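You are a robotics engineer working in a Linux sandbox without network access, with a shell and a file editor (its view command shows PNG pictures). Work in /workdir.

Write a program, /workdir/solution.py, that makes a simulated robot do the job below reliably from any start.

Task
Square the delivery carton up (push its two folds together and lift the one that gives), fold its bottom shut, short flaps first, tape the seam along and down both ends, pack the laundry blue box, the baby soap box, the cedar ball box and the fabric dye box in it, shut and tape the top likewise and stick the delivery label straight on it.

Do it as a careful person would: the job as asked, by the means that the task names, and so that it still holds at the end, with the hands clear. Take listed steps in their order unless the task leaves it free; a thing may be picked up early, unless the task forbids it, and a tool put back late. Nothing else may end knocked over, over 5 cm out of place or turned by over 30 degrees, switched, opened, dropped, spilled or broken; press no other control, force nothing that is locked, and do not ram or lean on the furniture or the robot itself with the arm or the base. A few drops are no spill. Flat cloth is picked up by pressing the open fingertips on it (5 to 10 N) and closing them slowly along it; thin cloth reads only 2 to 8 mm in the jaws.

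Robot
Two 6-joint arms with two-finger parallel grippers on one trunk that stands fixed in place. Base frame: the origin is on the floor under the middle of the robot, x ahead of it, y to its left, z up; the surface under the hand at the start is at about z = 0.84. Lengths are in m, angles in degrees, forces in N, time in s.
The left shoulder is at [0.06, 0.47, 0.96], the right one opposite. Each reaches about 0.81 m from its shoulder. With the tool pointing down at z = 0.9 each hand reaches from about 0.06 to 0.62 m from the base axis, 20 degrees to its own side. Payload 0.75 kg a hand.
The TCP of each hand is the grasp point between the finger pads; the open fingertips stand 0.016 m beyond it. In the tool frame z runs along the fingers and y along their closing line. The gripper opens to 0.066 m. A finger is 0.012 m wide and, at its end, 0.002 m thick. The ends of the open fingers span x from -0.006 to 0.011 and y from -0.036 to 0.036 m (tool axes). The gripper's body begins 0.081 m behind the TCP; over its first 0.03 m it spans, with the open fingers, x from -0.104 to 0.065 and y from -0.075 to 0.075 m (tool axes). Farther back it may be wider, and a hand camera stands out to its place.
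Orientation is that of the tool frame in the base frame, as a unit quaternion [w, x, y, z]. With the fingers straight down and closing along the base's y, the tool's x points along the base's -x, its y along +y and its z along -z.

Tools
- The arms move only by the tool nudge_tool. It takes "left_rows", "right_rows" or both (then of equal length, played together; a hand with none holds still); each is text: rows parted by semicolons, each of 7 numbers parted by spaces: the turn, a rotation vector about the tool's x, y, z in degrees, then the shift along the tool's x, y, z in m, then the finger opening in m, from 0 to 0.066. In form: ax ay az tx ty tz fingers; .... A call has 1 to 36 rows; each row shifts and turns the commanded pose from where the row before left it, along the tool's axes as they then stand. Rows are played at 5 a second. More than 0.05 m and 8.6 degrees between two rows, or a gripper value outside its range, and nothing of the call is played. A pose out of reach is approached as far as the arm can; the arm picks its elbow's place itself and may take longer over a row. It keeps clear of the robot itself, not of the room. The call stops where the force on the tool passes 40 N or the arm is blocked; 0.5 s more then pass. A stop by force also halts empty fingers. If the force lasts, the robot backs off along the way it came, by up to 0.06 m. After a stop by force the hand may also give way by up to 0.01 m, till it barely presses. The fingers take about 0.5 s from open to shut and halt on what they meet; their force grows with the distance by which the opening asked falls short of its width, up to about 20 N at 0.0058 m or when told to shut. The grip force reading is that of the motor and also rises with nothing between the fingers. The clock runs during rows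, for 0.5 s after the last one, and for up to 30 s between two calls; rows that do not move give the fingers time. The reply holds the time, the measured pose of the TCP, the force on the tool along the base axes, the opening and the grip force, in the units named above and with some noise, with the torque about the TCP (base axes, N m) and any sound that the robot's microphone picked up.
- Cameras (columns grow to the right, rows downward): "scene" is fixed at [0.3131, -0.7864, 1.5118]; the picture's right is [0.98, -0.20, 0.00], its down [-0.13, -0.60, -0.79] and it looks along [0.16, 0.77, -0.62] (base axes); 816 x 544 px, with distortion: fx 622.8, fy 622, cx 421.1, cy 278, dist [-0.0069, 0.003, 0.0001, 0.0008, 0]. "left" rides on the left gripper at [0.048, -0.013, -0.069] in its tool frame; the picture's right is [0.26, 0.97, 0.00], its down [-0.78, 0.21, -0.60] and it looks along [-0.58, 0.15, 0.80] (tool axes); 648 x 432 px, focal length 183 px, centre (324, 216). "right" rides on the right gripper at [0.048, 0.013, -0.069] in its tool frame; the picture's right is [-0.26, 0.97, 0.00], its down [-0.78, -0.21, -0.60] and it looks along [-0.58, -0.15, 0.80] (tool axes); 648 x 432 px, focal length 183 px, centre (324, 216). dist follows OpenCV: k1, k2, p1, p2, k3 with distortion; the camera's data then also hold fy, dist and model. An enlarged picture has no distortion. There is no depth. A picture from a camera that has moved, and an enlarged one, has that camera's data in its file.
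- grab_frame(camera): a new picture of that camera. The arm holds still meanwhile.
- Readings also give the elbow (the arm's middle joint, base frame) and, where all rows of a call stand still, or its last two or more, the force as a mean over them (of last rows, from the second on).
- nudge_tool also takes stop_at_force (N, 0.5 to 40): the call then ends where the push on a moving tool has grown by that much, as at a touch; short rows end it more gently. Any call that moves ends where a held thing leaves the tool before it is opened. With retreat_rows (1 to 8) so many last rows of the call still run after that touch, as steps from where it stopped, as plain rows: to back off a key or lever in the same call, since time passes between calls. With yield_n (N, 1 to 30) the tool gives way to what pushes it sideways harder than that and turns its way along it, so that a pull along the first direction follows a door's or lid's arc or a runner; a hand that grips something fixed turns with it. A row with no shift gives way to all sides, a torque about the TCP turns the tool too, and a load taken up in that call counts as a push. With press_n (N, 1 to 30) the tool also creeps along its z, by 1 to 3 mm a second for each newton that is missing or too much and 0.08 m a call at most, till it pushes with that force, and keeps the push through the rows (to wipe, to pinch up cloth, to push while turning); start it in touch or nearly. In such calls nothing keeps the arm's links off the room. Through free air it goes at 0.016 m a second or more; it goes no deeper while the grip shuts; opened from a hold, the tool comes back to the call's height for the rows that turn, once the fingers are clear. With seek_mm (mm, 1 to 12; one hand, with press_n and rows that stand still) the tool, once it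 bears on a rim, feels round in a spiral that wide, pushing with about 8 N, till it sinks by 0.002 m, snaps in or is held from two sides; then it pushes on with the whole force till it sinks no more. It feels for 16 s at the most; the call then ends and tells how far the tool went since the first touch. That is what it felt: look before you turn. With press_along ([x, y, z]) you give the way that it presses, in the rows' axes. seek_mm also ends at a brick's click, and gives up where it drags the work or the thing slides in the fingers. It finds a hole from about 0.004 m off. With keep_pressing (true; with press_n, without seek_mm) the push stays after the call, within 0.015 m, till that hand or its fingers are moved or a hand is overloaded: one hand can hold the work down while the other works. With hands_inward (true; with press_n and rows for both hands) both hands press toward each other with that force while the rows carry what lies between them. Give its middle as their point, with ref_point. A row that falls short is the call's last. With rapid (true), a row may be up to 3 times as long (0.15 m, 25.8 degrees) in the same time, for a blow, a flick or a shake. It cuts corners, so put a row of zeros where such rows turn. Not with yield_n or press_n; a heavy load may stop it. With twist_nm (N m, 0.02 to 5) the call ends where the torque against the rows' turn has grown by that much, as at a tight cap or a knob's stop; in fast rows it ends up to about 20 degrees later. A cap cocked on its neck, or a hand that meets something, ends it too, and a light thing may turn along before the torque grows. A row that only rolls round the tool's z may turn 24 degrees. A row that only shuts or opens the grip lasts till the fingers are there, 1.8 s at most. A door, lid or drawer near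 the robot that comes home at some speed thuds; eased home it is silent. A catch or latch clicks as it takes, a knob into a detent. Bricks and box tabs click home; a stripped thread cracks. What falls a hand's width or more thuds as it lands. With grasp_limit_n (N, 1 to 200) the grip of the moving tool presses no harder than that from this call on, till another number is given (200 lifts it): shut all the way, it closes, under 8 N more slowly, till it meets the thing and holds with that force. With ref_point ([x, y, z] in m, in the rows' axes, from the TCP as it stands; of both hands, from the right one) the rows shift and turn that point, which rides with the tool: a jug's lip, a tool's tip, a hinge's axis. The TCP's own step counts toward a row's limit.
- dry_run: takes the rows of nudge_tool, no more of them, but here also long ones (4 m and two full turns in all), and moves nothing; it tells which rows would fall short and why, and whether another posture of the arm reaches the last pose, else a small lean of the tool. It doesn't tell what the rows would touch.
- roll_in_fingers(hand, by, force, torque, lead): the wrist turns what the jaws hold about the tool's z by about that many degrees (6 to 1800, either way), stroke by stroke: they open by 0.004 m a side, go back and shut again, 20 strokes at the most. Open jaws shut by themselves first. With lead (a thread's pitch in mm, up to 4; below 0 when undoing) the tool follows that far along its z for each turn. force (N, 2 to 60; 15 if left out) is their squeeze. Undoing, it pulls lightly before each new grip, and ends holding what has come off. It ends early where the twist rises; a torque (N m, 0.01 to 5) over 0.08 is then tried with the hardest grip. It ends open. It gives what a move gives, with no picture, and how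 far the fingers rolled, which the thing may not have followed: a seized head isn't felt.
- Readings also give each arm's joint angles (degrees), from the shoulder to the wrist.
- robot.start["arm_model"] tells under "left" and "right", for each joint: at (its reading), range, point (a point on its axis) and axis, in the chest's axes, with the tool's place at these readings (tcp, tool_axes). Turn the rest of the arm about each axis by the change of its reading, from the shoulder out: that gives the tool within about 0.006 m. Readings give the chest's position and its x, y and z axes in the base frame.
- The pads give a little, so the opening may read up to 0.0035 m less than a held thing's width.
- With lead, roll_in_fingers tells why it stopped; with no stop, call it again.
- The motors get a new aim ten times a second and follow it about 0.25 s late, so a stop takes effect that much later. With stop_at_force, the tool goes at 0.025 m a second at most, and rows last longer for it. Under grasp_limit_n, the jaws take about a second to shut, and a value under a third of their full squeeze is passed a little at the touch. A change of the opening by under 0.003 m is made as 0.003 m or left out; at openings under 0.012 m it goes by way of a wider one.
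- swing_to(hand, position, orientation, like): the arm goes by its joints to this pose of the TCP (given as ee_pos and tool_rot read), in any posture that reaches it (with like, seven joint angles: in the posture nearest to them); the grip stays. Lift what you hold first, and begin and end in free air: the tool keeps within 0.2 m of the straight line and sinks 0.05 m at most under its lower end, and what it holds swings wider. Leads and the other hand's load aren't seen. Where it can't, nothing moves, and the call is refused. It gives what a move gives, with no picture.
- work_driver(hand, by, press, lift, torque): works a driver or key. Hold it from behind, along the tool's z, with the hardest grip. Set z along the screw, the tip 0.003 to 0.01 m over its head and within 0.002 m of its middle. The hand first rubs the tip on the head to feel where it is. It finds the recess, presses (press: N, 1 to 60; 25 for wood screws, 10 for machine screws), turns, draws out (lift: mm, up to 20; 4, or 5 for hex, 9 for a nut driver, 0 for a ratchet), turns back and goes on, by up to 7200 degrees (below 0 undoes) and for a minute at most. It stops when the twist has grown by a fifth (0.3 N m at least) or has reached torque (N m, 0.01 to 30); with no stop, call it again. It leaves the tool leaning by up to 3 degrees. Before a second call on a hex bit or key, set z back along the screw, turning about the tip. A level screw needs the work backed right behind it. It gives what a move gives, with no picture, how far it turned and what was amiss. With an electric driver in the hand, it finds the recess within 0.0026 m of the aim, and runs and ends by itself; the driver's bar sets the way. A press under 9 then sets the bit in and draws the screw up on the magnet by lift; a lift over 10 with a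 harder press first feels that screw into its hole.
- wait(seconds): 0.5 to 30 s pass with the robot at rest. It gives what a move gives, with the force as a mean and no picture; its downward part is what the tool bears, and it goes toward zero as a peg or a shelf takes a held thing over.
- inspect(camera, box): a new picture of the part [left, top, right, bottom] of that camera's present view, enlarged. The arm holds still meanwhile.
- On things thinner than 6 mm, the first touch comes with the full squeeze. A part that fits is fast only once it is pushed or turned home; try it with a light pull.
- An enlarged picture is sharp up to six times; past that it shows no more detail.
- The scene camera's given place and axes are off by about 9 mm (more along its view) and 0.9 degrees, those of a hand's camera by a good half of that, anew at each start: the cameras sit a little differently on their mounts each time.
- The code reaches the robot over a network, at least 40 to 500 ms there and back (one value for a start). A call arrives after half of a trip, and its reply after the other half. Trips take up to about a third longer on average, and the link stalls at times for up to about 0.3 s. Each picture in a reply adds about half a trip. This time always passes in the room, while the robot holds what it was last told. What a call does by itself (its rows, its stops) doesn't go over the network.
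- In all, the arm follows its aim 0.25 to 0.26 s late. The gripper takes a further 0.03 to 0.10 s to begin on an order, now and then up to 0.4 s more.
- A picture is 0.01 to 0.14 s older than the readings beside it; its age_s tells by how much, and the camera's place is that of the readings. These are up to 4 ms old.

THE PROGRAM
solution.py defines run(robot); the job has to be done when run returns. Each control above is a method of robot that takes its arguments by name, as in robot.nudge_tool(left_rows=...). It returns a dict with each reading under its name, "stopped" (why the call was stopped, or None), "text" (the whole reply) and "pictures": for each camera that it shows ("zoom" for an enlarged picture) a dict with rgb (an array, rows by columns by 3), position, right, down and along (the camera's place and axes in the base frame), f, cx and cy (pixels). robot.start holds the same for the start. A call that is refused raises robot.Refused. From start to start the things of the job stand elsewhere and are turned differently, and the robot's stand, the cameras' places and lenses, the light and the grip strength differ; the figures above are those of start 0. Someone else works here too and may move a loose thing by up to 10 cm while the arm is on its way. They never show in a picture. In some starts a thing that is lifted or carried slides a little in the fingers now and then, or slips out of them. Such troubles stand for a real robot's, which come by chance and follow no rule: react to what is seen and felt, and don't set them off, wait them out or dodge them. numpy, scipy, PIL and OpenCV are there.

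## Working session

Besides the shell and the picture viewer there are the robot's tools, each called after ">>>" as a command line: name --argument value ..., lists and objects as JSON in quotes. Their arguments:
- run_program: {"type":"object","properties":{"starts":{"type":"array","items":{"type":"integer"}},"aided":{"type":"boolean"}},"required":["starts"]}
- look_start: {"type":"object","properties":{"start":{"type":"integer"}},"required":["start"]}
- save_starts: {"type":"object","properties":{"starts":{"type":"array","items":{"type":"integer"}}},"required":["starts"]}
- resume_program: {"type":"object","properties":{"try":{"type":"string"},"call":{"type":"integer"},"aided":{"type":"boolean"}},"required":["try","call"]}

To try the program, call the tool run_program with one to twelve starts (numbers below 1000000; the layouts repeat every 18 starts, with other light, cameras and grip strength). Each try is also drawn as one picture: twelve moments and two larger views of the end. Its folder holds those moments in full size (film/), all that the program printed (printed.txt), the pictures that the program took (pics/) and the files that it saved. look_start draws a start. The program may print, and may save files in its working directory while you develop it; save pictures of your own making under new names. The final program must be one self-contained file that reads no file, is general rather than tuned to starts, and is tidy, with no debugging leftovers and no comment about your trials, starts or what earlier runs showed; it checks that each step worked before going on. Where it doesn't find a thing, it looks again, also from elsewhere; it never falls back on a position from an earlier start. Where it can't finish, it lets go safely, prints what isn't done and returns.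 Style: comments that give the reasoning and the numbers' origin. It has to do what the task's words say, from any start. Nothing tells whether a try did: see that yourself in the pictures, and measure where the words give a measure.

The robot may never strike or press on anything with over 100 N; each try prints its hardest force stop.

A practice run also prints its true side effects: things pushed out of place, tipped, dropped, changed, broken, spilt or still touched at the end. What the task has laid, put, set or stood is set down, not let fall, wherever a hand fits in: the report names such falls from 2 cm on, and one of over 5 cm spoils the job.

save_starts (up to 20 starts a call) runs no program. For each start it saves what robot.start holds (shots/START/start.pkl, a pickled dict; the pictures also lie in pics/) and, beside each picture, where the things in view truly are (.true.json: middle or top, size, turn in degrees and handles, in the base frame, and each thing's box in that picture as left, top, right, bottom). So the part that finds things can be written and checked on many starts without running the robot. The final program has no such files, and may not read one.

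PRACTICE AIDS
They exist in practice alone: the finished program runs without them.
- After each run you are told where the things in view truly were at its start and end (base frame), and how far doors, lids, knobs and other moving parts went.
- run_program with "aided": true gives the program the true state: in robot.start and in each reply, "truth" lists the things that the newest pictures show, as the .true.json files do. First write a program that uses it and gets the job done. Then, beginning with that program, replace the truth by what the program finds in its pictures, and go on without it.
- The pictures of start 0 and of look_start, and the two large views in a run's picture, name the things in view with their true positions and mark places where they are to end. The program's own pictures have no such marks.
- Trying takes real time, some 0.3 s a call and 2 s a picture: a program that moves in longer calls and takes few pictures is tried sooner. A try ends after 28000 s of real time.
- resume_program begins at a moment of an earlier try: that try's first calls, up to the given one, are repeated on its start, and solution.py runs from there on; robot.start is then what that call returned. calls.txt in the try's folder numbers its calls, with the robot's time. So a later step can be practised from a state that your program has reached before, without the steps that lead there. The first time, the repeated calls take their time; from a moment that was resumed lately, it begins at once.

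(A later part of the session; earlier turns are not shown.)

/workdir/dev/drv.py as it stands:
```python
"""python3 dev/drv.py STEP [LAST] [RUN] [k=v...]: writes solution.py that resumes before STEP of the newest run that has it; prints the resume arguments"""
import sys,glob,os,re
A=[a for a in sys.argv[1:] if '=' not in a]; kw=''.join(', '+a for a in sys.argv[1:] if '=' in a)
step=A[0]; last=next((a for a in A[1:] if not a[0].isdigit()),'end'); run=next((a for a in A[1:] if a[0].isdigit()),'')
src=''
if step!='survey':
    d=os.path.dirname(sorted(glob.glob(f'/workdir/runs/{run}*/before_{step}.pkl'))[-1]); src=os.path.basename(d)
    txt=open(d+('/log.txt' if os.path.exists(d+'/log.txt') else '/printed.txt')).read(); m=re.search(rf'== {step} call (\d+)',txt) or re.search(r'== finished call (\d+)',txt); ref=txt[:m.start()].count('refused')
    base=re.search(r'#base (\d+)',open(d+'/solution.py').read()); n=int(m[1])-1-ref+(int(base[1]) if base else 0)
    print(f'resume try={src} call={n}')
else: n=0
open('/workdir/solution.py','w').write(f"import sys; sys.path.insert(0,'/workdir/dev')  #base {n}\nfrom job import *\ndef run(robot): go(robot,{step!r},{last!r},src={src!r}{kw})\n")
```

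```bash
cd /workdir; cat src/p_pack.py; cat src/d_ways.py
```

```text
from o_turn import *
# ---------------------------------------------------------------- packing

SPREAD = -39  # where the long flaps rest after spreading
LEAN = 22  # the right hand holds a box leaning this far along it, so that its camera block fits in the carton
BOX_GRIP = 10  # N; both hands squeeze a box at once, and together no harder than one can
FLOOR = 2 * CARD - LID


def right_grip(box):
    """The right tool in a box's axes: deep and near the middle, so that it keeps the box if that slides a little."""
    return tip(vec(0.009, 0, box.size[2] / 2 - 0.021), aim(180, 90 - LEAN))


class Packing:
    def spread_long_flaps(self):
        """The hand is as wide as the carton, so both long flaps are bent outward first, at once for balance.

        A finger's edge lies across each flap's rim and presses toward the crease, so that friction holds it there."""
        carton, rig, left, right = self.carton, self.rig, self.left, self.right

        def at(arm, angle, share, dip):
            if arm is left:
                flap, R, edge = carton.flap(FAR, angle), aim(carton.seam - 207, dip), vec(0.0155, -0.035, -0.008)
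            else:
                flap, R, edge = carton.flap(NEAR, angle), aim(carton.seam - 90, 58), vec(0.0155, 0, -0.008)
            pose = Pose(flap((-0.082 * arm.side, FLAP, -CARD / 2)) - R @ edge, R)
            force = flap.R @ vec(0, -np.interp(-angle, (20, 65), (5, 1)), 0.76 * crease_force(-angle))
            return arm.pressing(pose, force * share)

        dip = next((dip for dip in range(50, 32, -3) if left.stretch(at(left, -45, 1, dip)) < REACH), 32)
        inward = {arm: carton.pose.R[:, 1] * arm.side for arm in rig.arms}
        for arm in (right, left):
            self.travel(arm, at(arm, 0, 0, dip) + 0.025 * Z + 0.004 * inward[arm], OPEN)
        self.carton_stays()
        rig.settle(*rig.arms)
        rig.move({arm: at(arm, 0, 0, dip) + 0.003 * Z for arm in rig.arms}, speed=0.04)
        rig.move({arm: [at(arm, angle, 1, dip) for angle in sweep(0, -58)] for arm in rig.arms}, speed=0.05)
        self.dwell()
        rig.move({arm: [at(arm, angle, 0, dip) + 0.004 * Z for angle in sweep(-58, -30)]
                  + [at(arm, -30, 0, dip) + 0.03 * Z] for arm in rig.arms}, speed=0.08)
        carton.flaps[TOP, [FAR, NEAR]] = SPREAD

    def is_spread(self):
        return self.carton.flaps[TOP, [FAR, NEAR]].max() < SPREAD + 11

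    def box_grip(self, box):
        """How the left hand takes the box: by its rear half, with the camera block trailing."""
        left = self.left
        others = self.blocks(without=box)
        options = []
        for flip, dip, skew, bank in itertools.product((0, 180), (50, 45, 55), (0, 8, -8, 16, -16), (0, 8, -8)):
            frame = box.pose * Pose(R=rot_z(flip))
            pose = tip(frame((-0.014, 0, box.size[2] / 2 - 0.021)), frame.R @ rot_x(bank) @ aim(skew, dip, 180))
            way = [pose + 0.07 * Z, pose + 0.035 * Z, pose]
            for course in left.courses(way):
                gap = min(gap_to(left, q, others) for q in course)
                options.append((1000 * min(gap, 0.01) - abs(skew) / 6 - abs(bank) / 3 - abs(dip - 50) / 6
                                - 500 * max(0, max(map(left.stretch, way)) - REACH), frame, pose, course[0]))
        if not options:
            raise Trouble(f'the {box.name} is out of reach')
        _, box.pose, pose, like = max(options, key=lambda option: option[0])
        return pose, like

    def pick_box(self, box):
        rig, left = self.rig, self.left
        for _ in range(4):
            pose, like = self.box_grip(box)
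            self.travel(left, pose + 0.07 * Z, OPEN, like)
            grip = box.pose.inv() * pose
            if self.stays(box, left):
                pose = box.pose * grip
                rig.move({left: pose + 0.03 * Z}, speed=0.1)
                rig.settle(left)
                if self.stays(box, left, 0.006):
                    break
                rig.move({left: pose + 0.07 * Z})
            self.find_box(box)
        else:
            raise Trouble(f'the {box.name} does not stay where it was seen')
        rig.move({left: pose}, speed=0.05)
        self.grip_box(left, box)
        rig.move({left: pose + 0.07 * Z}, speed=0.08)

    def grip_box(self, arm, box):
        self.rig.move({arm: 0.0}, hold=5, grasp_limit_n=BOX_GRIP)
        if abs(arm.opening - box.size[1]) > 0.008:
            self.rig.move({arm: OPEN})
            raise Trouble(f'the {box.name} is not between the jaws')
        if box.holder:
            self.let_go(box)
        self.carry(arm, box, 0.06)

    def find_box(self, box):
        """Look for a box that has been moved, or has fallen and may have rolled onto another side."""
        views, near = [], box.pose.p
        for swerve in (0, 35, -35):
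            views = views[-1:] + [self.watch(self.left, vec(*near[:2], TABLE), 0.3, swerve, 60)]
            views.insert(0, self.shot('scene'))
            near = spot(views, box.colours, box.pose.p[:2] - 0.2, box.pose.p[:2] + 0.2, TABLE + 0.03, 0.04)
            tries = [Thing(box.name, box.colours, size) for size in (box.size, box.size[[0, 2, 1]])]
            before, box.pose = box.pose, None
            scores = [self.search(it, views, Pose(vec(*near[:2], self.support(near) + it.size[2] / 2)), 0.024,
                                  range(0, 180, 15)) for it in tries]
            box.pose = before
            if max(scores):
                vars(box).update(vars(tries[int(scores[1] > scores[0] + 0.05)]))
                return
        raise Trouble(f'the {box.name} was not found')

    def handing_place(self, box):
        """Where both hands reach the box: as near the open carton's middle as can be, in case it falls."""
        carton, blocks = self.carton, self.blocks()

        def reaches(arm, way):
            return max(map(arm.stretch, way)) < REACH and any(gap_to(arm, course[0], blocks) > 0.025
                                                              for course in arm.courses(way))

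        for along, across, pitch, toward in itertools.product(
                np.arange(0.03, 0.2, 0.015), (0.015, 0.04), (-10, 0, 12, 25, 40), (-85, -78, -95, -65)):
            height = HINGE[1] + FLAP + 0.05 + box.size[0] / 2 * sind(abs(pitch))
            place = Pose(carton.pose((along, across, height)), rot_z(toward) @ rot_y(pitch))
            take = place * right_grip(box)
            if reaches(self.left, [place * box.in_hand.inv()]) and reaches(self.right, [take, take.ahead(-0.06)]):
                return place
        self.put_box_back(box)

    def put_box_back(self, box):
        self.set_down(box, box.pose, OPEN)
        raise Trouble(f'the {box.name} did not sit well in the left hand')

    def hand_over(self, box):
        """Only the right arm reaches down into the carton, so it takes the box from the left hand."""
        rig, left, right = self.rig, self.left, self.right
        for _ in range(3):
            place, before = self.handing_place(box), box.in_hand
            self.travel(left, place * before.inv())
            rig.settle(left)
            self.travel(right, (place * right_grip(box)).ahead(-0.06), OPEN, like=vec(60, 0, 90, 0, 90, 10))
            if self.see_held(box, self.shots('left', 'right')) and norm(turn_of(before.R.T @ box.in_hand.R)) < 12:
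                break
            self.see_held(box, [self.watch(right, place.p, 0.25, 20, 20), *self.shots('left', 'scene')])
        else:
            self.put_box_back(box)
        take = left.pose * box.in_hand * right_grip(box)
        rig.move({right: take.ahead(-0.035)}, speed=0.06)
        rig.settle(right)
        rig.move({right: take}, speed=0.04)
        self.grip_box(right, box)
        rig.move({left: [OPEN, left.goal - box.pose.R[:, 0] * 0.05, left.goal - box.pose.R[:, 0] * 0.13 + 0.03 * Z]})

    def stow(self, box, end, side):
        """Set the box down in a quarter of the carton. The hand leans toward the middle both ways."""
        carton, rig, right = self.carton, self.rig, self.right

        def at(x, y, height):
            """However the box has swung in the jaws, the hand keeps its lean; the lowest corner is at that height."""
            R = rot_x(18 * side) @ rot_z(90 + 90 * end) @ right_grip(box).R
            corners = box.in_hand(box.parts[0]) @ R.T
            foot = vec(*corners.mean(0)[:2], corners[:, 2].min())
            return carton.pose * Pose(vec(x * end, y * side, FLOOR + height) - foot, R)

        self.travel(right, at(0.04, 0.02, 0.1), like=vec(40, 0, 90, 0, 90, -13 + 90 * end))
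        self.carton_stays()
        self.see_held(box, self.shots('right', 'left'))
        way = [at(0.04, 0.02, 0.1), at(0.046, 0.027, 0.05)]
        rig.move({right: way[1]}, speed=0.08)
        rig.settle(right)
        # If the arm is held back, the box stands on one that has fallen in; there is room for that under the lid.
        for y, height in ((0.031, 0.025), (0.034, 0.006)):
            rig.move({right: at(0.046, y, height)}, speed=0.04)
            if right.pose.p[2] > right.goal.p[2] + 0.007:
                rig.move({right: right.pose - 0.002 * Z}, speed=0.04)
                break
        self.let_go(box)
        rig.move({right: float(box.size[1] + 0.008)}, hold=2)
        rig.move({right: way[::-1]}, speed=0.08)

    def pack(self, box, end, side):
        if not box.holder:
            self.pick_box(box)
        if box.holder is self.left:
            self.hand_over(box)
        self.stow(box, end, side)
        self.account_for(box)

    def account_for(self, box):
        """After a box has left the hands: it is in the carton, and needs no place any more, or else on the table."""
        for arm in self.rig.arms:
            self.rig.move({arm: OPEN}, grasp_limit_n=200)
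        if self.is_packed(box):
            box.pose = None
        else:
            self.find_box(box)

    def is_packed(self, box):
        """Whether a fifth of a box's top, by its colour, shows within the carton from above."""
        carton = self.carton
        points = carton.pose([(x, y, FLOOR + 0.03) for x in np.arange(-0.1, 0.101, 0.005)
                              for y in np.arange(-0.065, 0.066, 0.005)])
        for swerve in (None, 0, 40):
            view = self.shot('right') if swerve is None else self.watch(self.right, carton.pose.p, 0.26, swerve, 78)
            shown = view.shows(points, box.colours, carton.blocks())
            print('packed', box.name, (shown > 0.5).sum() * 0.005 ** 2 / (box.size[0] * box.size[1]))
            if (shown > 0.5).sum() * 0.005 ** 2 > box.size[0] * box.size[1] / 5:
                return True
        return False
from c_things import *
# ---------------------------------------------------------------- ways through the room


def gap_to(arm, q, blocks, held=()):
    """How near the arm, and the points it holds (tool axes), come to any of the blocks."""
    joints, tool = arm.frames(q)
    elbow, wrist = joints[2][0], joints[4][0]
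    apart = distances(np.array([tool.p, wrist, (elbow + wrist) / 2]), blocks).min(1)
    near = blocks[apart < (0.35 if len(held) else 0.2)]
    if not len(near):
        return 0.06
    hand = arm.points(tool) if not len(held) else np.concatenate([arm.points(tool), tool(held)])
    # The forearm and the wrist count as a chain of balls.
    chain = np.concatenate([np.linspace(elbow, wrist, 9), np.linspace(wrist, tool.ahead(-0.13).p, 3)])
    radius = np.r_[[0.05], [0.035] * 5, [0.05] * 4, 0.04, 0.035]
    return min(distances(hand, near).min(), (distances(chain, near) - radius).min(), 0.06)


def find_way(arm, start, end, blocks, held, clear):
    """Joint postures from start to end, such that the straight joint moves between them are free."""
    ends = [(q, arm.forward(q), min(clear, gap_to(arm, q, blocks, held) - 0.003)) for q in (start, end)]
    farthest = max([REACH] + [arm.stretch(pose) + 0.002 for _, pose, _ in ends])
    reach = vec(0.6, 0.6, 0.45, 0.2, 0.22, 0.11) * math.pi / 180  # how far a degree of each joint moves the hand

    def free(a, b):
        count = 2 + int(np.abs(a - b) @ reach / 0.02)
        for k in sorted(range(1, count), key=lambda k: -(k & -k)):
            q = a + (b - a) * k / count
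            need = min([clear] + [gap + 0.15 * (np.abs(q - at) @ reach) for at, _, gap in ends])
            if gap_to(arm, q, blocks, held) < need:
                return False
        # swing_to refuses a way that strays 0.2 m from the straight line or sinks 0.05 m under its ends.
        p, r = arm.forward(a).p, arm.forward(b).p
        between = [(k, arm.forward(a + (b - a) * k).p) for k in (0.25, 0.5, 0.75)]
        return all(norm(m - p - (r - p) * k) < 0.17 and m[2] > min(p[2], r[2]) - 0.035 for k, m in between)

    if free(start, end):
        return [end]
    # Postures drawn back and up from each end, then ever more scattered ones, are tried as stations.
    random = np.random.default_rng(round(clear * 1000))
    trees = [[(start, [])], [(end, [])]]
    for attempt in range(400):
        side = attempt % 2
        root, path = trees[side][random.integers(len(trees[side])) if attempt > 12 else 0]
        pose = arm.forward(root)
        if attempt < 12:
            back, up = ((0.06, 0.06), (0, 0.1), (0.1, 0), (0.1, 0.15), (0, 0.22), (0.2, 0.2))[attempt // 2]
            q = arm.posture(pose.ahead(-back) + up * Z, root)
        else:
            q = arm.posture(pose + random.normal(0, 0.07, 3) + 0.05 * Z, root)
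            if q is not None and attempt % 4 > 1:
                q = q + (trees[1 - side][0][0] - q) * vec(1, 0, 0, 1, 1, 1) * random.random(6)
        if (q is None or len(path) > 2 or arm.stretch(arm.forward(q)) > farthest
                or gap_to(arm, q, blocks, held) < clear or not free(root, q)):
            continue
        trees[side].append((q, path + [q]))
        for other, rest in sorted(trees[1 - side], key=lambda node: len(node[1]))[:8]:
            if free(q, other):
                first, second = (path + [q], rest) if side == 0 else (rest, path + [q])
                return first + second[::-1] + [end]
    return None


def travel(rig, arm, pose, blocks, like=None, held=()):
    """Bring the hand to a pose in free air, round the blocks and the other arm."""
    other = rig.arms[arm is rig.left]
    blocks = np.concatenate([blocks, other.solid(other.q)])
    postures = arm.postures(pose, 2.0)
    if like is not None:
        postures = sorted(postures, key=lambda q: np.abs(q - like).sum())[:1]
    for clear, end in itertools.product((0.025, 0.015, 0.008), sorted(postures, key=lambda q: np.abs(q - arm.q).sum())):
        way = find_way(arm, arm.q, end, blocks, held, clear)
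        if way:
            for q in way:
                rig.swing(arm, q)
            return
    raise Trouble(f'the {arm.name} hand has no free way to {pose.p.round(3)}')
```

```bash
cd /workdir; for s in 3004 3008 3005; do ls runs/133_start$s/pics/*.png | sed 's/.*\///' | sort -n | tail -32 | tr '\n' ' '; echo; done; cat dev/mont.py | head -30
```

```text
443_left.png 445_right.png 446_scene.png 449_left.png 456_left.png 458_right.png 459_scene.png 462_left.png 469_left.png 471_right.png 472_scene.png 474_left.png 481_left.png 483_right.png 484_scene.png 487_left.png 494_left.png 496_right.png 497_scene.png 500_left.png 507_left.png 509_right.png 510_scene.png 512_right.png 514_right.png 521_left.png 522_left.png 523_scene.png 532_right.png 534_right.png 536_right.png 550_right.png 
404_scene.png 406_left.png 413_left.png 415_right.png 416_scene.png 418_left.png 425_left.png 427_right.png 428_scene.png 431_left.png 438_left.png 440_right.png 441_scene.png 443_left.png 450_left.png 452_right.png 453_scene.png 455_left.png 462_left.png 464_right.png 465_scene.png 467_left.png 473_left.png 475_right.png 476_scene.png 478_right.png 480_right.png 489_left.png 490_left.png 491_scene.png 502_right.png 510_right.png 
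275_left.png 276_scene.png 282_left.png 283_left.png 284_scene.png 292_left.png 293_left.png 294_scene.png 301_left.png 302_left.png 303_scene.png 310_left.png 311_left.png 312_scene.png 319_left.png 320_left.png 321_scene.png 329_left.png 330_left.png 331_scene.png 338_left.png 339_left.png 340_scene.png 347_left.png 348_left.png 349_scene.png 356_left.png 357_left.png 358_scene.png 365_left.png 366_left.png 367_scene.png 
import sys,glob,cv2,numpy as np
# usage: mont.py run pattern[,pattern] cols width [gamma]
run=sorted(glob.glob(f'/workdir/runs/{sys.argv[1]}*'))[-1] if sys.argv[1]!='last' else sorted(glob.glob('/workdir/runs/*'),key=lambda p:int(p.split('/')[-1].split('_')[0]))[-1]
fs=[]
for p in sys.argv[2].split(','): fs+=sorted(glob.glob(f'{run}/pics/{p}.png') or glob.glob(f'{run}/{p}'))
if sys.argv[2] in('*',): fs=[f for f in fs if '/000_' not in f]
cols=int(sys.argv[3]); w=int(sys.argv[4]); g=float(sys.argv[5]) if len(sys.argv)>5 else .75
ims=[]
for f in fs:
    im=cv2.imread(f); h=w*2//3; k=min(w/im.shape[1],h/im.shape[0]); im=cv2.resize(im,None,fx=k,fy=k,interpolation=cv2.INTER_AREA)
    im=(255*(im/255.)**g).astype(np.uint8); o=np.zeros((h,w,3),np.uint8); o[:im.shape[0],:im.shape[1]]=im[:h,:w]
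    cv2.putText(o,f.split('/')[-1][:-4],(3,14),0,.45,(0,255,0),1); ims.append(o)
while len(ims)%cols: ims.append(np.zeros_like(ims[0]))
cv2.imwrite('/tmp/m.png',np.vstack([np.hstack(ims[i:i+cols]) for i in range(0,len(ims),cols)])); print(run,len(fs))
```

```bash
cd /workdir; python3 dev/mont.py 133_start3004 443_left,449_left,456_left,458_right,459_scene,462_left 3 540; cp /tmp/m.png /tmp/m1.png; python3 dev/mont.py 133_start3008 406_left,413_left,416_scene 3 540;  python3 -c "
import cv2,numpy as np
cv2.imwrite('/tmp/m.png',np.vstack([cv2.imread('/tmp/m1.png'),cv2.imread('/tmp/m.png')]))"; sed -n '405,425p' runs/133_start3004/calls.txt | tr '\n' ';'
```

```text
/workdir/runs/133_start3004 6
/workdir/runs/133_start3008 3
405 619.1 s nudge_tool;406 620.1 s nudge_tool;407 621.2 s nudge_tool;408 622.1 s nudge_tool;409 624.4 s nudge_tool;410 626.5 s swing_to;411 626.7 s grab_frame;412 628.1 s swing_to;413 628.2 s grab_frame;414 628.5 s grab_frame;415 631.7 s swing_to;416 632.8 s swing_to;417 633.0 s grab_frame;418 634.1 s nudge_tool;419 635.0 s nudge_tool;420 636.2 s nudge_tool;421 637.0 s nudge_tool;422 639.4 s nudge_tool;423 641.6 s swing_to;424 641.8 s grab_frame;425 643.2 s swing_to;
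```

View /tmp/m.png

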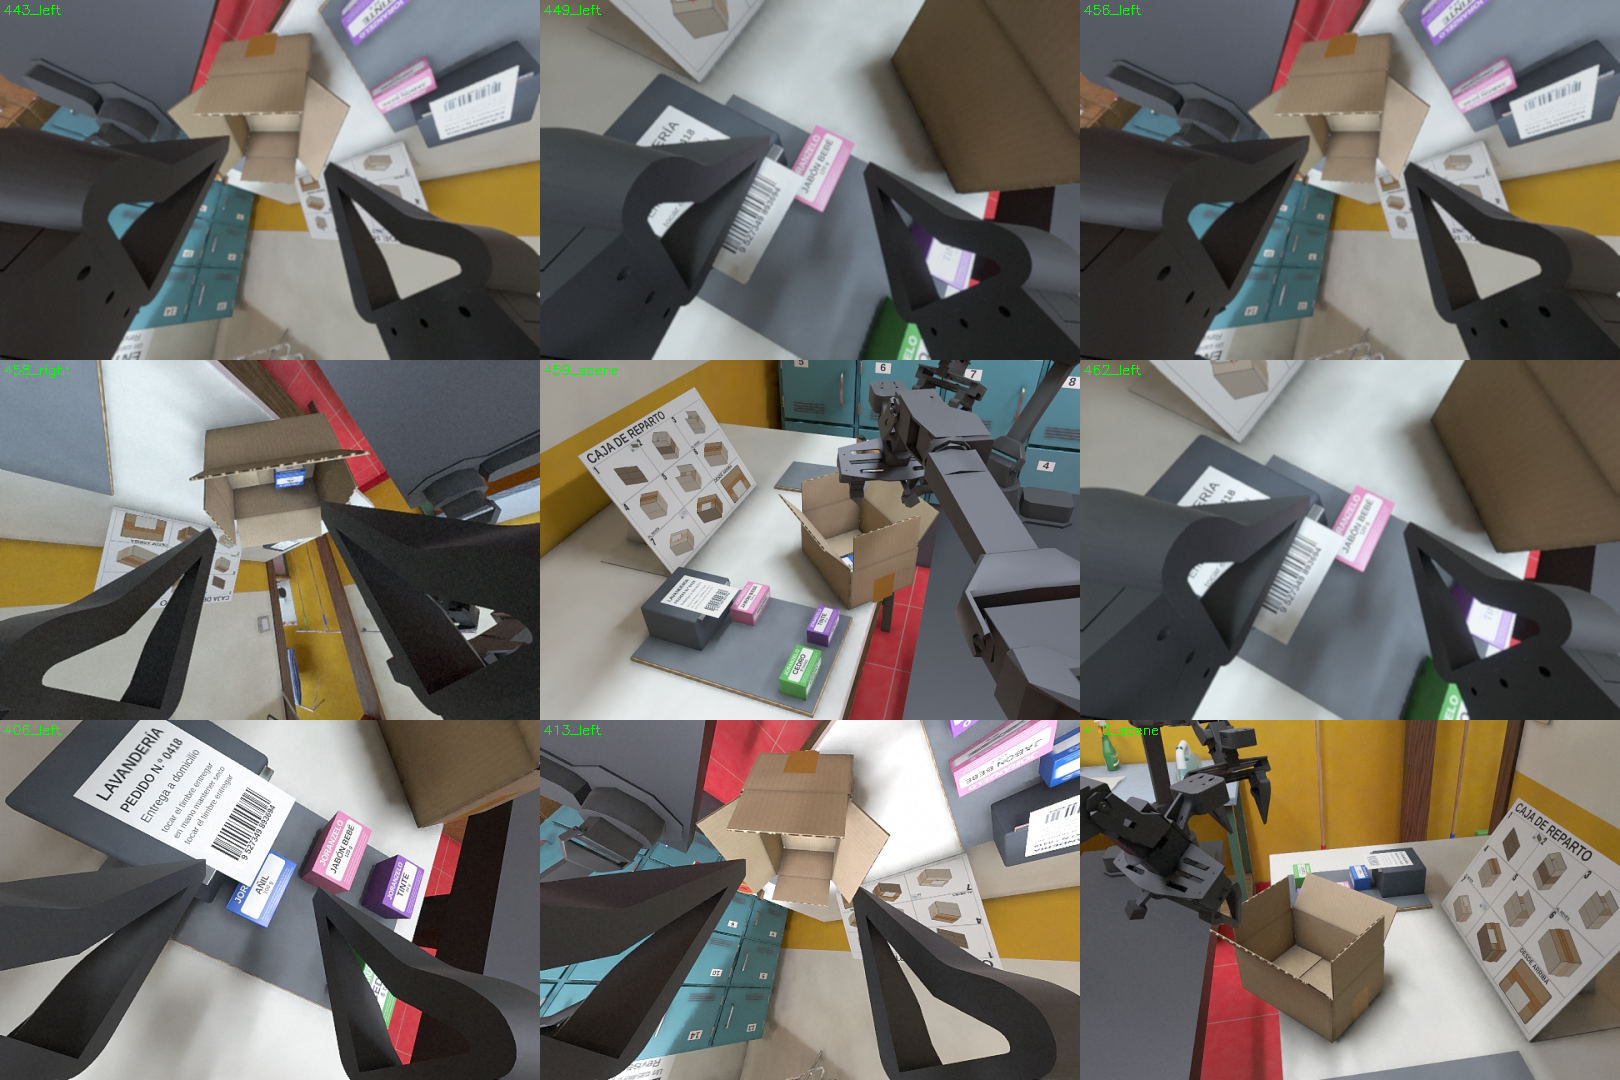

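```bash
cd /workdir; ls runs/133_start3005/pics/*.png | sed 's/.*\///' | sort -n | awk -F_ '$1>180 && $1<285' | tr '\n' ' '; sed -n '170,262p' runs/133_start3005/calls.txt | awk '{printf "%s:%s ",$1,substr($4,1,1)}'; sed -n '/def shift_carton/,/^$/p' src/*.py; sed -n '/def shift_carton/,+32p' src/*.py | tail -22
```

```text
184_left.png 186_right.png 187_scene.png 189_right.png 191_right.png 202_right.png 204_right.png 212_left.png 213_left.png 214_scene.png 223_left.png 224_left.png 226_scene.png 239_left.png 242_right.png 243_scene.png 256_left.png 261_right.png 262_scene.png 264_right.png 266_right.png 274_left.png 275_left.png 276_scene.png 282_left.png 283_left.png 284_scene.png 170:n 171:n 172:n 173:n 174:n 175:s 176:g 177:s 178:g 179:n 180:n 181:n 182:n 183:s 184:s 185:g 186:g 187:g 188:n 189:n 190:n 191:s 192:s 193:s 194:s 195:s 196:g 197:g 198:g 199:s 200:s 201:s 202:s 203:n 204:n 205:n 206:n 207:n 208:n 209:s 210:g 211:n 212:s 213:g 214:g 215:n 216:s 217:s 218:s 219:s 220:n 221:n 222:n 223:n 224:s 225:s 226:g 227:n 228:s 229:s 230:s 231:g 232:g 233:s 234:g 235:s 236:g 237:n 238:n 239:n 240:n 241:n 242:s 243:s 244:g 245:g 246:g 247:n 248:n 249:n 250:s 251:s 252:g 253:g 254:g 255:n 256:n 257:n 258:s 259:s 260:s 261:g 262:g     def shift_carton(self, place):
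        """Slide the standing carton to a place between the shut fingertips of both hands, set on its end walls.

            return at * (pose + X * arm.side * (END + out - (pose(finger_points(0))[:, 0] * arm.side).min()))

        def free(arm, R):
            poses = [hand(arm, R, way[0], 0.03)] + [hand(arm, R, at) for at in way]
            return max(map(arm.stretch, poses)) < REACH and next((
                course[0] for course in arm.courses(poses) if gap_to(arm, course[0], carton.blocks()) > 0.02
                and min(gap_to(arm, q, blocks) for q in course) > 0.015 and min(abs(q[4]) for q in course) > 15), None)

        slants = {}
        rig.move({arm: 0.0 for arm in rig.arms})
        for arm in (self.right, self.left):
            for swerve, dip in itertools.product((0, -15, 15, -30, 30, -42, -55, -65), (20, 10, 32)):
                R = aim(90 + 90 * arm.side + swerve, dip)
                like = free(arm, R)
                if isinstance(like, np.ndarray):
                    break
            else:
                raise Trouble(f'the {arm.name} hand cannot reach the end of the carton')
            slants[arm] = R
            self.travel(arm, hand(arm, R, way[0], 0.03), like=like)
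        rig.move({arm: hand(arm, slants[arm], way[0], 0.008) for arm in rig.arms}, speed=0.06)
        rig.settle(*rig.arms)
```

```bash
cd /workdir; python3 dev/mont.py 133_start3005 212_left,213_left,223_left,224_left,274_left,275_left 3 540
```

```text
/workdir/runs/133_start3005 6
```

View /tmp/m.png

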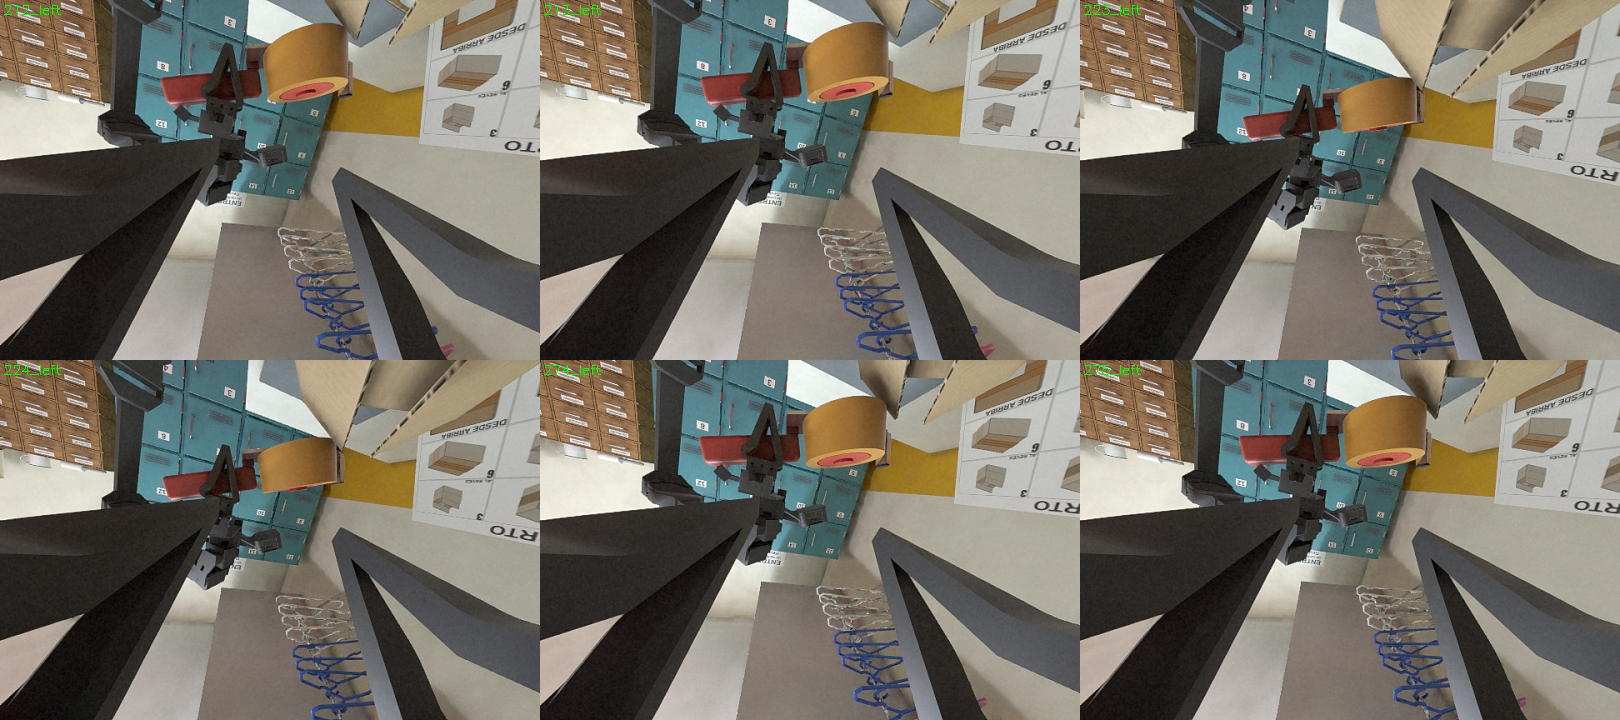

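```bash
cd /workdir; python3 dev/drv.py survey pack4 verbose=True patience=2; cat dev/rec.py | head -80
```

```text
"""dev: keeps the raw pictures with the views so that they can be pickled small"""
from h import *
import e_see,io
_init=View.__init__
def _i(s,picture,rig,camera): _init(s,picture,rig,camera); s.png=cv2.imencode('.png',picture['rgb'])[1]; s.truth=dict(truth(rig)); s.camera=camera
View.__init__=_i
def _get(s):
    d=dict(vars(s)); d['gain']=np.float32(s.rig.tints[s.camera]); del d['raw'],d['rgb']; return d
def _set(s,d):
    vars(s).update(d); s.raw=cv2.GaussianBlur(cv2.imdecode(s.png,1).astype(np.float32),(0,0),.7); g=s.gain if s.gain.max()>.1 else np.ones(3,np.float32); s.ceiling=255*g.min(); s.rgb=np.minimum(s.raw*g,s.ceiling).astype(np.float32)
View.__getstate__=_get; View.__setstate__=_set
def dump(obj,path,rig):
    r=rig.reply; rig.reply={'truth':r.get('truth')}; _P(open(path,'wb')).dump(obj); rig.reply=r
def undump(path,robot=None): return type('U',(pickle.Unpickler,),{'persistent_load':lambda s,k:robot})(open(path,'rb')).load()
import h; _P=h._P
_take=Rig.take
def _t(s,reply):
    if reply.get('text') and hasattr(s.robot,'_n'):
        x=reply['text']; open('texts.txt','a').write(f'#{s.robot._n} '+' | '.join(l for l in x.split('\n') if not re.match(r'(left|right)_(tool_rot|torque|elbow|grip)|chest',l))[:1500]+'\n')
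    return _take(s,reply)
Rig.take=_t
_take2=Rig.take
def _t2(s,reply):
    r=_take2(s,reply)
    if reply.get('text') and hasattr(s.robot,'_n'):
        j=getattr(s,'job',None); c=j and j.carton
        row=dict(n=s.robot._n,t=reply.get('t'),truth=truth(s),heard=heard(s),stop=reply.get('stopped'),arms=[(a.pose.p,a.pose.R,a.goal and a.goal.p,a.goal and a.goal.R,a.opening,a.force,a.q) for a in s.arms],
                 carton=c and (c.pose.p,c.pose.R,c.shear,c.flaps.copy()),gun=j and j.gun.holder and (j.gun.in_hand.p,j.gun.in_hand.R))
        pickle.dump(row,open('trace.pkl','ab'))
    return r
Rig.take=_t2
```

>>> run_program --starts '[3004,3005,3008]' --aided true

```text
start 3004: the program ran to its end; ended at 761 s after 518 calls; force stops 0; side effects: none; picture: runs/134_start3004/film.png
truly, at the start (base frame, m): delivery carton middle [0.445, -0.115, 0.842], turned -90.0 degrees; laundry blue box middle [0.432, 0.196, 0.869], turned -92.0 degrees; delivery carton inside top [0.4, -0.115, 0.918], turned -90.0 degrees; baby soap box middle [0.427, 0.086, 0.868], turned -92.0 degrees; cedar ball box middle [0.347, 0.199, 0.87], turned -92.0 degrees; fabric dye box middle [0.342, 0.089, 0.867], turned -92.0 degrees; delivery label middle [0.554, 0.136, 0.926], turned -92.0 degrees; delivery carton left bottom flap middle [0.36, -0.08, 0.848], turned to 0.0 degrees (shut 90.0, open 0.0); delivery carton front bottom flap middle [0.356, -0.115, 0.842], turned to 0.0 degrees (shut 90.0, open 0.0); delivery carton left wall middle [0.445, -0.08, 0.848], turned to 2.0 degrees (shut 90.0, open 0.0); delivery carton back bottom flap middle [0.356, -0.265, 0.851], turned to 0.0 degrees (shut 90.0, open 0.0); delivery carton back wall middle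 [0.445, -0.265, 0.851], turned to 178.0 degrees (shut 90.0, open 0.0); delivery carton left top flap middle [0.53, -0.08, 0.848], turned to 0.0 degrees (shut 90.0, open 0.0); delivery carton front top flap middle [0.534, -0.115, 0.842], turned to 0.0 degrees (shut 90.0, open 0.0); goods board middle [0.474, 0.139, 0.845], turned -92.0 degrees; delivery carton back top flap middle [0.534, -0.265, 0.851], turned to 0.0 degrees (shut 90.0, open 0.0)
truly, at the end (base frame, m): delivery carton middle [0.286, -0.182, 0.892], turned 134.0 degrees; laundry blue box middle [0.336, -0.068, 0.865], turned -50.0 degrees; baby soap box middle [0.399, -0.139, 0.864], turned 135.0 degrees; fabric dye box middle [0.342, -0.186, 0.863], turned 131.0 degrees; delivery label middle [0.555, 0.135, 0.926], turned -92.0 degrees; delivery carton right top flap middle [0.262, -0.046, 0.977], turned to 1.5 degrees (shut 90.0, open 0.0); delivery carton front top flap middle [0.27, -0.197, 0.974], turned to -35.3 degrees (shut 90.0, open 0.0); delivery carton back top flap middle [0.409, -0.053, 0.972], turned to -40.0 degrees (shut 90.0, open 0.0); delivery carton left top flap middle [0.416, -0.206, 0.977], turned to 1.3 degrees (shut 90.0, open 0.0); delivery carton right wall middle [0.261, -0.045, 0.892], turned to 87.4 degrees (shut 90.0, open 0.0); delivery carton back wall middle [0.392, -0.07, 0.892], turned to 92.6 degrees (shut 90.0, open 0.0); delivery carton right bottom flap middle [0.289, -0.072, 0.846], turned to 89.9 degrees (shut 90.0, open 0.0); delivery carton left wall middle [0.416, -0.206, 0.892], turned to 87.4 degrees (shut 90.0, open 0.0); delivery carton front bottom flap middle [0.313, -0.155, 0.842], turned to 90.2 degrees (shut 90.0, open 0.0); delivery carton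 back bottom flap middle [0.364, -0.097, 0.842], turned to 90.0 degrees (shut 90.0, open 0.0); delivery carton left bottom flap middle [0.389, -0.18, 0.846], turned to 89.9 degrees (shut 90.0, open 0.0)
truly, parts that move: delivery carton left bottom flap turns from 90 (shut) to 0 (open) degrees: 0 at the start, 0 to 148.6 on the way, 89.9 at the end; delivery carton front bottom flap turns from 90 (shut) to 0 (open) degrees: 0 at the start, -0.1 to 90.3 on the way, 90.2 at the end; delivery carton left wall turns from 90 (shut) to 0 (open) degrees: 2 at the start, 2 to 131.9 on the way, 87.4 at the end; delivery carton back bottom flap turns from 90 (shut) to 0 (open) degrees: 0 at the start, -0.1 to 90.4 on the way, 90 at the end; delivery carton back wall turns from 90 (shut) to 0 (open) degrees: 178 at the start, 48.1 to 178 on the way, 92.6 at the end; delivery carton left top flap turns from 90 (shut) to 0 (open) degrees: 0 at the start, 0 to 1.3 on the way, 1.3 at the end; delivery carton front top flap turns from 90 (shut) to 0 (open) degrees: 0 at the start, -62.4 to 1.6 on the way, -35.3 at the end; delivery carton back top flap turns from 90 (shut) to 0 (open) degrees: 0 at the start, -70.4 to 1.8 on the way, -40 at the end

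start 3005: the program ran to its end; ended at 782 s after 506 calls; force stops 0; side effects: none; picture: runs/134_start3005/film.png
truly, at the start (base frame, m): laundry blue box middle [0.435, 0.2, 0.869], turned -90.0 degrees; delivery carton inside top [0.4, -0.115, 0.918], turned -90.0 degrees; baby soap box middle [0.435, 0.09, 0.868], turned -90.0 degrees; cedar ball box middle [0.35, 0.2, 0.87], turned -90.0 degrees; fabric dye box middle [0.35, 0.09, 0.867], turned -90.0 degrees; delivery label middle [0.56, 0.145, 0.926], turned -90.0 degrees; delivery carton front bottom flap middle [0.356, -0.115, 0.842], turned to 0.0 degrees (shut 90.0, open 0.0); delivery carton back bottom flap middle [0.356, -0.265, 0.851], turned to 0.0 degrees (shut 90.0, open 0.0); delivery carton left bottom flap middle [0.36, -0.08, 0.848], turned to 0.0 degrees (shut 90.0, open 0.0); delivery carton right bottom flap middle [0.36, -0.3, 0.844], turned to -0.0 degrees (shut 90.0, open 0.0); delivery carton back wall middle [0.445, -0.265, 0.851], turned to 178.0 degrees (shut 90.0, open 0.0); delivery carton left wall middle [0.445, -0.08, 0.848], turned to 2.0 degrees (shut 90.0, open 0.0); delivery carton right wall middle [0.445, -0.3, 0.844], turned to 2.0 degrees (shut 90.0, open 0.0); goods board middle [0.48, 0.145, 0.845], turned -90.0 degrees; delivery carton front top flap middle [0.534, -0.115, 0.842], turned to 0.0 degrees (shut 90.0, open 0.0); delivery carton left top flap middle [0.53, -0.08, 0.848], turned to 0.0 degrees (shut 90.0, open 0.0)
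truly, at the end (base frame, m): delivery carton middle [0.283, -0.172, 0.892], turned 134.0 degrees; laundry blue box middle [0.33, -0.06, 0.865], turned -50.0 degrees; delivery carton inside top [0.339, -0.119, 0.848], turned 134.0 degrees; baby soap box middle [0.396, -0.129, 0.864], turned 132.0 degrees; cedar ball box middle [0.278, -0.109, 0.866], turned -43.0 degrees; fabric dye box middle [0.34, -0.177, 0.863], turned 131.0 degrees; delivery label middle [0.56, 0.145, 0.926], turned -90.0 degrees; delivery carton right top flap middle [0.26, -0.036, 0.977], turned to 1.4 degrees (shut 90.0, open 0.0); delivery carton front top flap middle [0.267, -0.187, 0.974], turned to -35.9 degrees (shut 90.0, open 0.0); delivery carton back top flap middle [0.408, -0.045, 0.973], turned to -38.8 degrees (shut 90.0, open 0.0); delivery carton left top flap middle [0.414, -0.197, 0.977], turned to 1.1 degrees (shut 90.0, open 0.0); delivery carton right wall middle [0.26, -0.036, 0.892], turned to 87.7 degrees (shut 90.0, open 0.0); delivery carton back wall middle [0.39, -0.062, 0.892], turned to 92.3 degrees (shut 90.0, open 0.0); delivery carton left wall middle [0.414, -0.197, 0.892], turned to 87.7 degrees (shut 90.0, open 0.0); delivery carton right bottom flap middle [0.287, -0.062, 0.846], turned to 89.9 degrees (shut 90.0, open 0.0); delivery carton front bottom flap middle [0.311, -0.145, 0.842], turned to 90.2 degrees (shut 90.0, open 0.0)
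truly, parts that move: delivery carton front bottom flap turns from 90 (shut) to 0 (open) degrees: 0 at the start, -0.1 to 90.4 on the way, 90.2 at the end; delivery carton back bottom flap turns from 90 (shut) to 0 (open) degrees: 0 at the start, 0 to 90.4 on the way, 90 at the end; delivery carton left bottom flap turns from 90 (shut) to 0 (open) degrees: 0 at the start, 0 to 152.7 on the way, 89.9 at the end; delivery carton right bottom flap turns from 90 (shut) to 0 (open) degrees: -0 at the start, -0 to 150 on the way, 89.9 at the end; delivery carton back wall turns from 90 (shut) to 0 (open) degrees: 178 at the start, 47.6 to 178 on the way, 92.3 at the end; delivery carton left wall turns from 90 (shut) to 0 (open) degrees: 2 at the start, 2 to 132.4 on the way, 87.7 at the end; delivery carton right wall turns from 90 (shut) to 0 (open) degrees: 2 at the start, 2 to 132.4 on the way, 87.7 at the end; delivery carton front top flap turns from 90 (shut) to 0 (open) degrees: 0 at the start, -63.4 to 0.8 on the way, -35.9 at the end

start 3008: the program ran to its end; ended at 979 s after 581 calls; force stops 0; side effects: none; picture: runs/134_start3008/film.png
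truly, at the start (base frame, m): laundry blue box middle [0.489, 0.25, 0.869], turned -90.0 degrees; delivery carton inside top [0.45, -0.065, 0.918], turned -90.0 degrees; baby soap box middle [0.489, 0.14, 0.868], turned -90.0 degrees; cedar ball box middle [0.404, 0.25, 0.87], turned -90.0 degrees; fabric dye box middle [0.404, 0.14, 0.867], turned -90.0 degrees; delivery label middle [0.614, 0.195, 0.926], turned -90.0 degrees; goods board middle [0.534, 0.195, 0.845], turned -90.0 degrees; delivery carton front bottom flap middle [0.406, -0.065, 0.842], turned to 0.0 degrees (shut 90.0, open 0.0); delivery carton left bottom flap middle [0.41, -0.03, 0.848], turned to 0.0 degrees (shut 90.0, open 0.0); delivery carton back bottom flap middle [0.406, -0.215, 0.851], turned to 0.0 degrees (shut 90.0, open 0.0); delivery carton right bottom flap middle [0.41, -0.25, 0.844], turned to -0.0 degrees (shut 90.0, open 0.0); label feeder middle [0.64, 0.194, 0.888], turned -90.0 degrees; delivery carton left wall middle [0.495, -0.03, 0.848], turned to 2.0 degrees (shut 90.0, open 0.0); delivery carton back wall middle [0.495, -0.215, 0.851], turned to 178.0 degrees (shut 90.0, open 0.0); delivery carton right wall middle [0.495, -0.25, 0.844], turned to 2.0 degrees (shut 90.0, open 0.0); delivery carton left top flap middle [0.58, -0.03, 0.848], turned to 0.0 degrees (shut 90.0, open 0.0)
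truly, at the end (base frame, m): delivery carton middle [0.333, -0.184, 0.892], turned 133.0 degrees; laundry blue box middle [0.384, -0.073, 0.865], turned -51.0 degrees; baby soap box middle [0.446, -0.14, 0.864], turned 131.0 degrees; cedar ball box middle [0.328, -0.121, 0.866], turned 132.0 degrees; fabric dye box middle [0.389, -0.188, 0.863], turned 131.0 degrees; delivery label middle [0.614, 0.194, 0.926], turned -90.0 degrees; delivery carton right top flap middle [0.312, -0.048, 0.977], turned to 1.2 degrees (shut 90.0, open 0.0); delivery carton front top flap middle [0.317, -0.198, 0.975], turned to -33.6 degrees (shut 90.0, open 0.0); delivery carton back top flap middle [0.459, -0.059, 0.973], turned to -38.8 degrees (shut 90.0, open 0.0); delivery carton right wall middle [0.312, -0.047, 0.892], turned to 87.5 degrees (shut 90.0, open 0.0); delivery carton left top flap middle [0.462, -0.211, 0.977], turned to 1.5 degrees (shut 90.0, open 0.0); delivery carton back wall middle [0.442, -0.075, 0.892], turned to 92.5 degrees (shut 90.0, open 0.0); delivery carton right bottom flap middle [0.339, -0.074, 0.846], turned to 89.8 degrees (shut 90.0, open 0.0); delivery carton left wall middle [0.463, -0.212, 0.892], turned to 87.5 degrees (shut 90.0, open 0.0); delivery carton back bottom flap middle [0.413, -0.101, 0.842], turned to 90.0 degrees (shut 90.0, open 0.0); delivery carton left bottom flap middle [0.436, -0.185, 0.846], turned to 89.8 degrees (shut 90.0, open 0.0)
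truly, parts that move: delivery carton front bottom flap turns from 90 (shut) to 0 (open) degrees: 0 at the start, -1.5 to 90.4 on the way, 90.2 at the end; delivery carton left bottom flap turns from 90 (shut) to 0 (open) degrees: 0 at the start, 0 to 150.7 on the way, 89.8 at the end; delivery carton back bottom flap turns from 90 (shut) to 0 (open) degrees: 0 at the start, -1.5 to 90.3 on the way, 90 at the end; delivery carton right bottom flap turns from 90 (shut) to 0 (open) degrees: -0 at the start, -0 to 152.2 on the way, 89.8 at the end; delivery carton left wall turns from 90 (shut) to 0 (open) degrees: 2 at the start, 2 to 133 on the way, 87.5 at the end; delivery carton back wall turns from 90 (shut) to 0 (open) degrees: 178 at the start, 47 to 178 on the way, 92.5 at the end; delivery carton right wall turns from 90 (shut) to 0 (open) degrees: 2 at the start, 2 to 133 on the way, 87.5 at the end; delivery carton left top flap turns from 90 (shut) to 0 (open) degrees: 0 at the start, 0 to 2.1 on the way, 1.5 at the end
```

```bash
cd /workdir; for s in 3004 3005 3008; do echo == $s; grep -n "^!\|at call\|TROUBLE\|held" runs/134_start$s/log.txt | grep -v "see \(laundry\|baby\|cedar\|fabric\) held" | cut -c1-200; done; sed -n '/== pack1/,/== pack2/p' runs/134_start3008/log.txt | cut -c1-160 | head -40;  sed -n '/== pack2/,/== pack3/p' runs/134_start3004/log.txt | cut -c1-160 | head -20
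```

```text
== 3004
39:[195] see gun held 0.81 roller err [0 -1 -1] piv -0.5 true 0.2 [-68 15 -54]
42:[206] see gun held 0.47 roller err [-7 -3 -1] piv 0.8 true 0.5 [-66 18 -51]
== 3005
39:[200] see gun held 0.76 roller err [-3 0 -3] piv -0.2 true 0.7 [-71 15 -54]
42:[209] see gun held 0.52 roller err [-4 -5 -5] piv -0.5 true 0.1 [-68 20 -52]
== 3008
39:[190] see gun held 0.76 roller err [-2 -5 -2] piv -0.5 true 0.1 [-69 20 -54]
43:[204] see gun held 0.43 roller err [-7 -7 -3] piv 0.6 true 0.8 [-68 19 -52]
45:[217] see gun held 0.41 roller err [-3 -9 -3] piv 0.2 true 0.6 [-67 19 -53]
47:[228] see gun held 0.38 roller err [-3 -6 -5] piv -0.5 true 0.4 [-68 18 -53]
51:[251] see gun held 0.56 roller err [-4 1 -5] piv -0.8 true -0.6 [-67 17 -53]
76:! pack the baby soap box: what the left hand held has slipped out
77: at call 426 check_loads:258 < swing:251 < travel:76 < travel:27 < hand_over:137 < pack:183 < <lambda>:40 < attempt:82
84:! pack the baby soap box: not yet
== pack1 call 378 t=541 made 373
[380] see laundry 0.96 err [0. -0.9 -0.2] yaw -0.1
[383] see laundry 0.96 err [-0.2 -0.8 -0.4] yaw -0.2
[392] see laundry held 0.97 err [-0.5 -0.5 -1.7] yaw -0.3 tilt 10
[400] see carton 0.86 [388 -134 892] s 132 sh 87 [-38 6 -34 0] err [1.4 -1.2 -0.2] 0.0 -0.0 [1 4 0 -1]
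[402] see laundry held 0.88 err [-0.6 -0.3 -0.1] yaw 0.1 tilt 17
packed laundry blue box 0.5952380952380952
[415] see carton 0.85 [387 -134 892] s 132 sh 87 [-38 1 -34 1] err [0.3 -0.8 -0.2] -0.1 -0.2 [1 0 0 0]
== pack2 call 415 t=584 made 410
== pack2 call 392 t=503 made 389
[395] see baby 1.00 err [-0.3 -0.7 0. ] yaw -0.3
[398] see baby 1.00 err [-0.6 -0.6 0.1] yaw -0.3
[410] see baby held 0.79 err [-0.5 0.7 -0.4] yaw -0.0 tilt 10
[421] see carton 0.83 [335 -132 892] s 134 sh 88 [-40 3 -34 -1] err [0.1 -1.6 -0.1] 0.1 0.2 [0 2 1 -2]
[423] see baby held 0.49 err [1.1 1. -0.5] yaw 0.1 tilt 17
packed baby soap box 0.7608695652173912
[436] see carton 0.77 [336 -131 892] s 133 sh 87 [-38 3 -35 2] err [1. 0. -0.5] -0.1 -0.2 [2 1 0 0]
== pack3 call 436 t=550 made 433
```

```bash
cd /workdir; for s in 3008 3004; do awk '$1>345 && $1<440{printf "%s:%s ",$1,substr($4,1,1)}' runs/133_start$s/calls.txt; echo; done; grep -n "def aim" -A8 src/a_geom.py; grep -n "def distances" -A14 src/a_geom.py; sed -n '/^class Thing/,/^def board_named/p' src/c_things.py
```

```text
346:g 347:s 348:s 349:g 350:g 351:g 352:n 353:n 354:n 355:n 356:n 357:w 358:n 359:s 360:g 361:s 362:g 363:g 364:s 365:g 366:s 367:g 368:g 369:s 370:g 371:n 372:n 373:n 374:n 375:n 376:s 377:g 378:s 379:g 380:g 381:s 382:g 383:n 384:n 385:n 386:n 387:n 388:s 389:g 390:s 391:g 392:g 393:s 394:s 395:g 396:n 397:n 398:n 399:n 400:s 401:s 402:g 403:s 404:g 405:g 406:s 407:g 408:n 409:n 410:n 411:n 412:n 413:s 414:g 415:s 416:g 417:g 418:s 419:g 420:n 421:n 422:n 423:n 424:n 425:s 426:g 427:s 428:g 429:g 430:s 431:g 432:n 433:n 434:n 435:n 436:s 437:g 438:s 439:g 
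346:n 347:n 348:n 349:w 350:n 351:s 352:g 353:s 354:g 355:g 356:s 357:g 358:n 359:g 360:n 361:n 362:n 363:s 364:s 365:s 366:g 367:g 368:n 369:n 370:n 371:n 372:n 373:n 374:n 375:s 376:g 377:g 378:g 379:g 380:g 381:n 382:n 383:n 384:n 385:n 386:n 387:n 388:g 389:s 390:g 391:s 392:g 393:g 394:s 395:s 396:g 397:n 398:g 399:n 400:s 401:g 402:g 403:s 404:g 405:n 406:n 407:n 408:n 409:n 410:s 411:g 412:s 413:g 414:g 415:s 416:s 417:g 418:n 419:n 420:n 421:n 422:n 423:s 424:g 425:s 426:g 427:g 428:s 429:s 430:g 431:n 432:n 433:n 434:n 435:n 436:s 437:g 438:s 439:g 
96:def aim(azimuth, dip, roll=0.0):
97-    """Tool axes with the fingers toward `azimuth`, `dip` below level; at roll 0 the jaws close level."""
98-    return rot_z(azimuth) @ rot_y(90 + dip) @ rot_z(roll)
99-
100-
101-def axes(z, y):
102-    """Tool axes with the fingers along z, closing as nearly along y as can be."""
103-    z = unit(z)
104-    y = unit(y - z * (y @ z))
171:def distances(points, blocks):
172-    """Signed distance of every point from every block: an array of blocks by points."""
173-    E = half_axes(blocks)
174-    half = np.linalg.norm(E, axis=2)
175-    d = np.abs((points[None] - blocks.mean(1)[:, None]) @ (E / half[..., None]).transpose(0, 2, 1)) - half[:, None]
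176-    return np.linalg.norm(np.maximum(d, 0), axis=2) + np.minimum(d.max(2), 0)
class Thing:
    """A rigid thing: a cuboid of that size with x along its length, unless its parts are given."""

    def __init__(self, name, colours, size, parts=None, shape=None, handle=0 * X):
        self.name, self.colours, self.size, self.handle = name, colours, vec(*size), handle
        self.parts = block((0, 0, 0), size)[None] if parts is None else parts
        self.shape = self.parts if shape is None else shape  # the parts that have its colours
        self.pose = self.holder = self.in_hand = self.pinch = None

    def blocks(self):
        return (self.holder.pose * self.in_hand if self.holder else self.pose)(self.parts)


def board_named(name, width):
```

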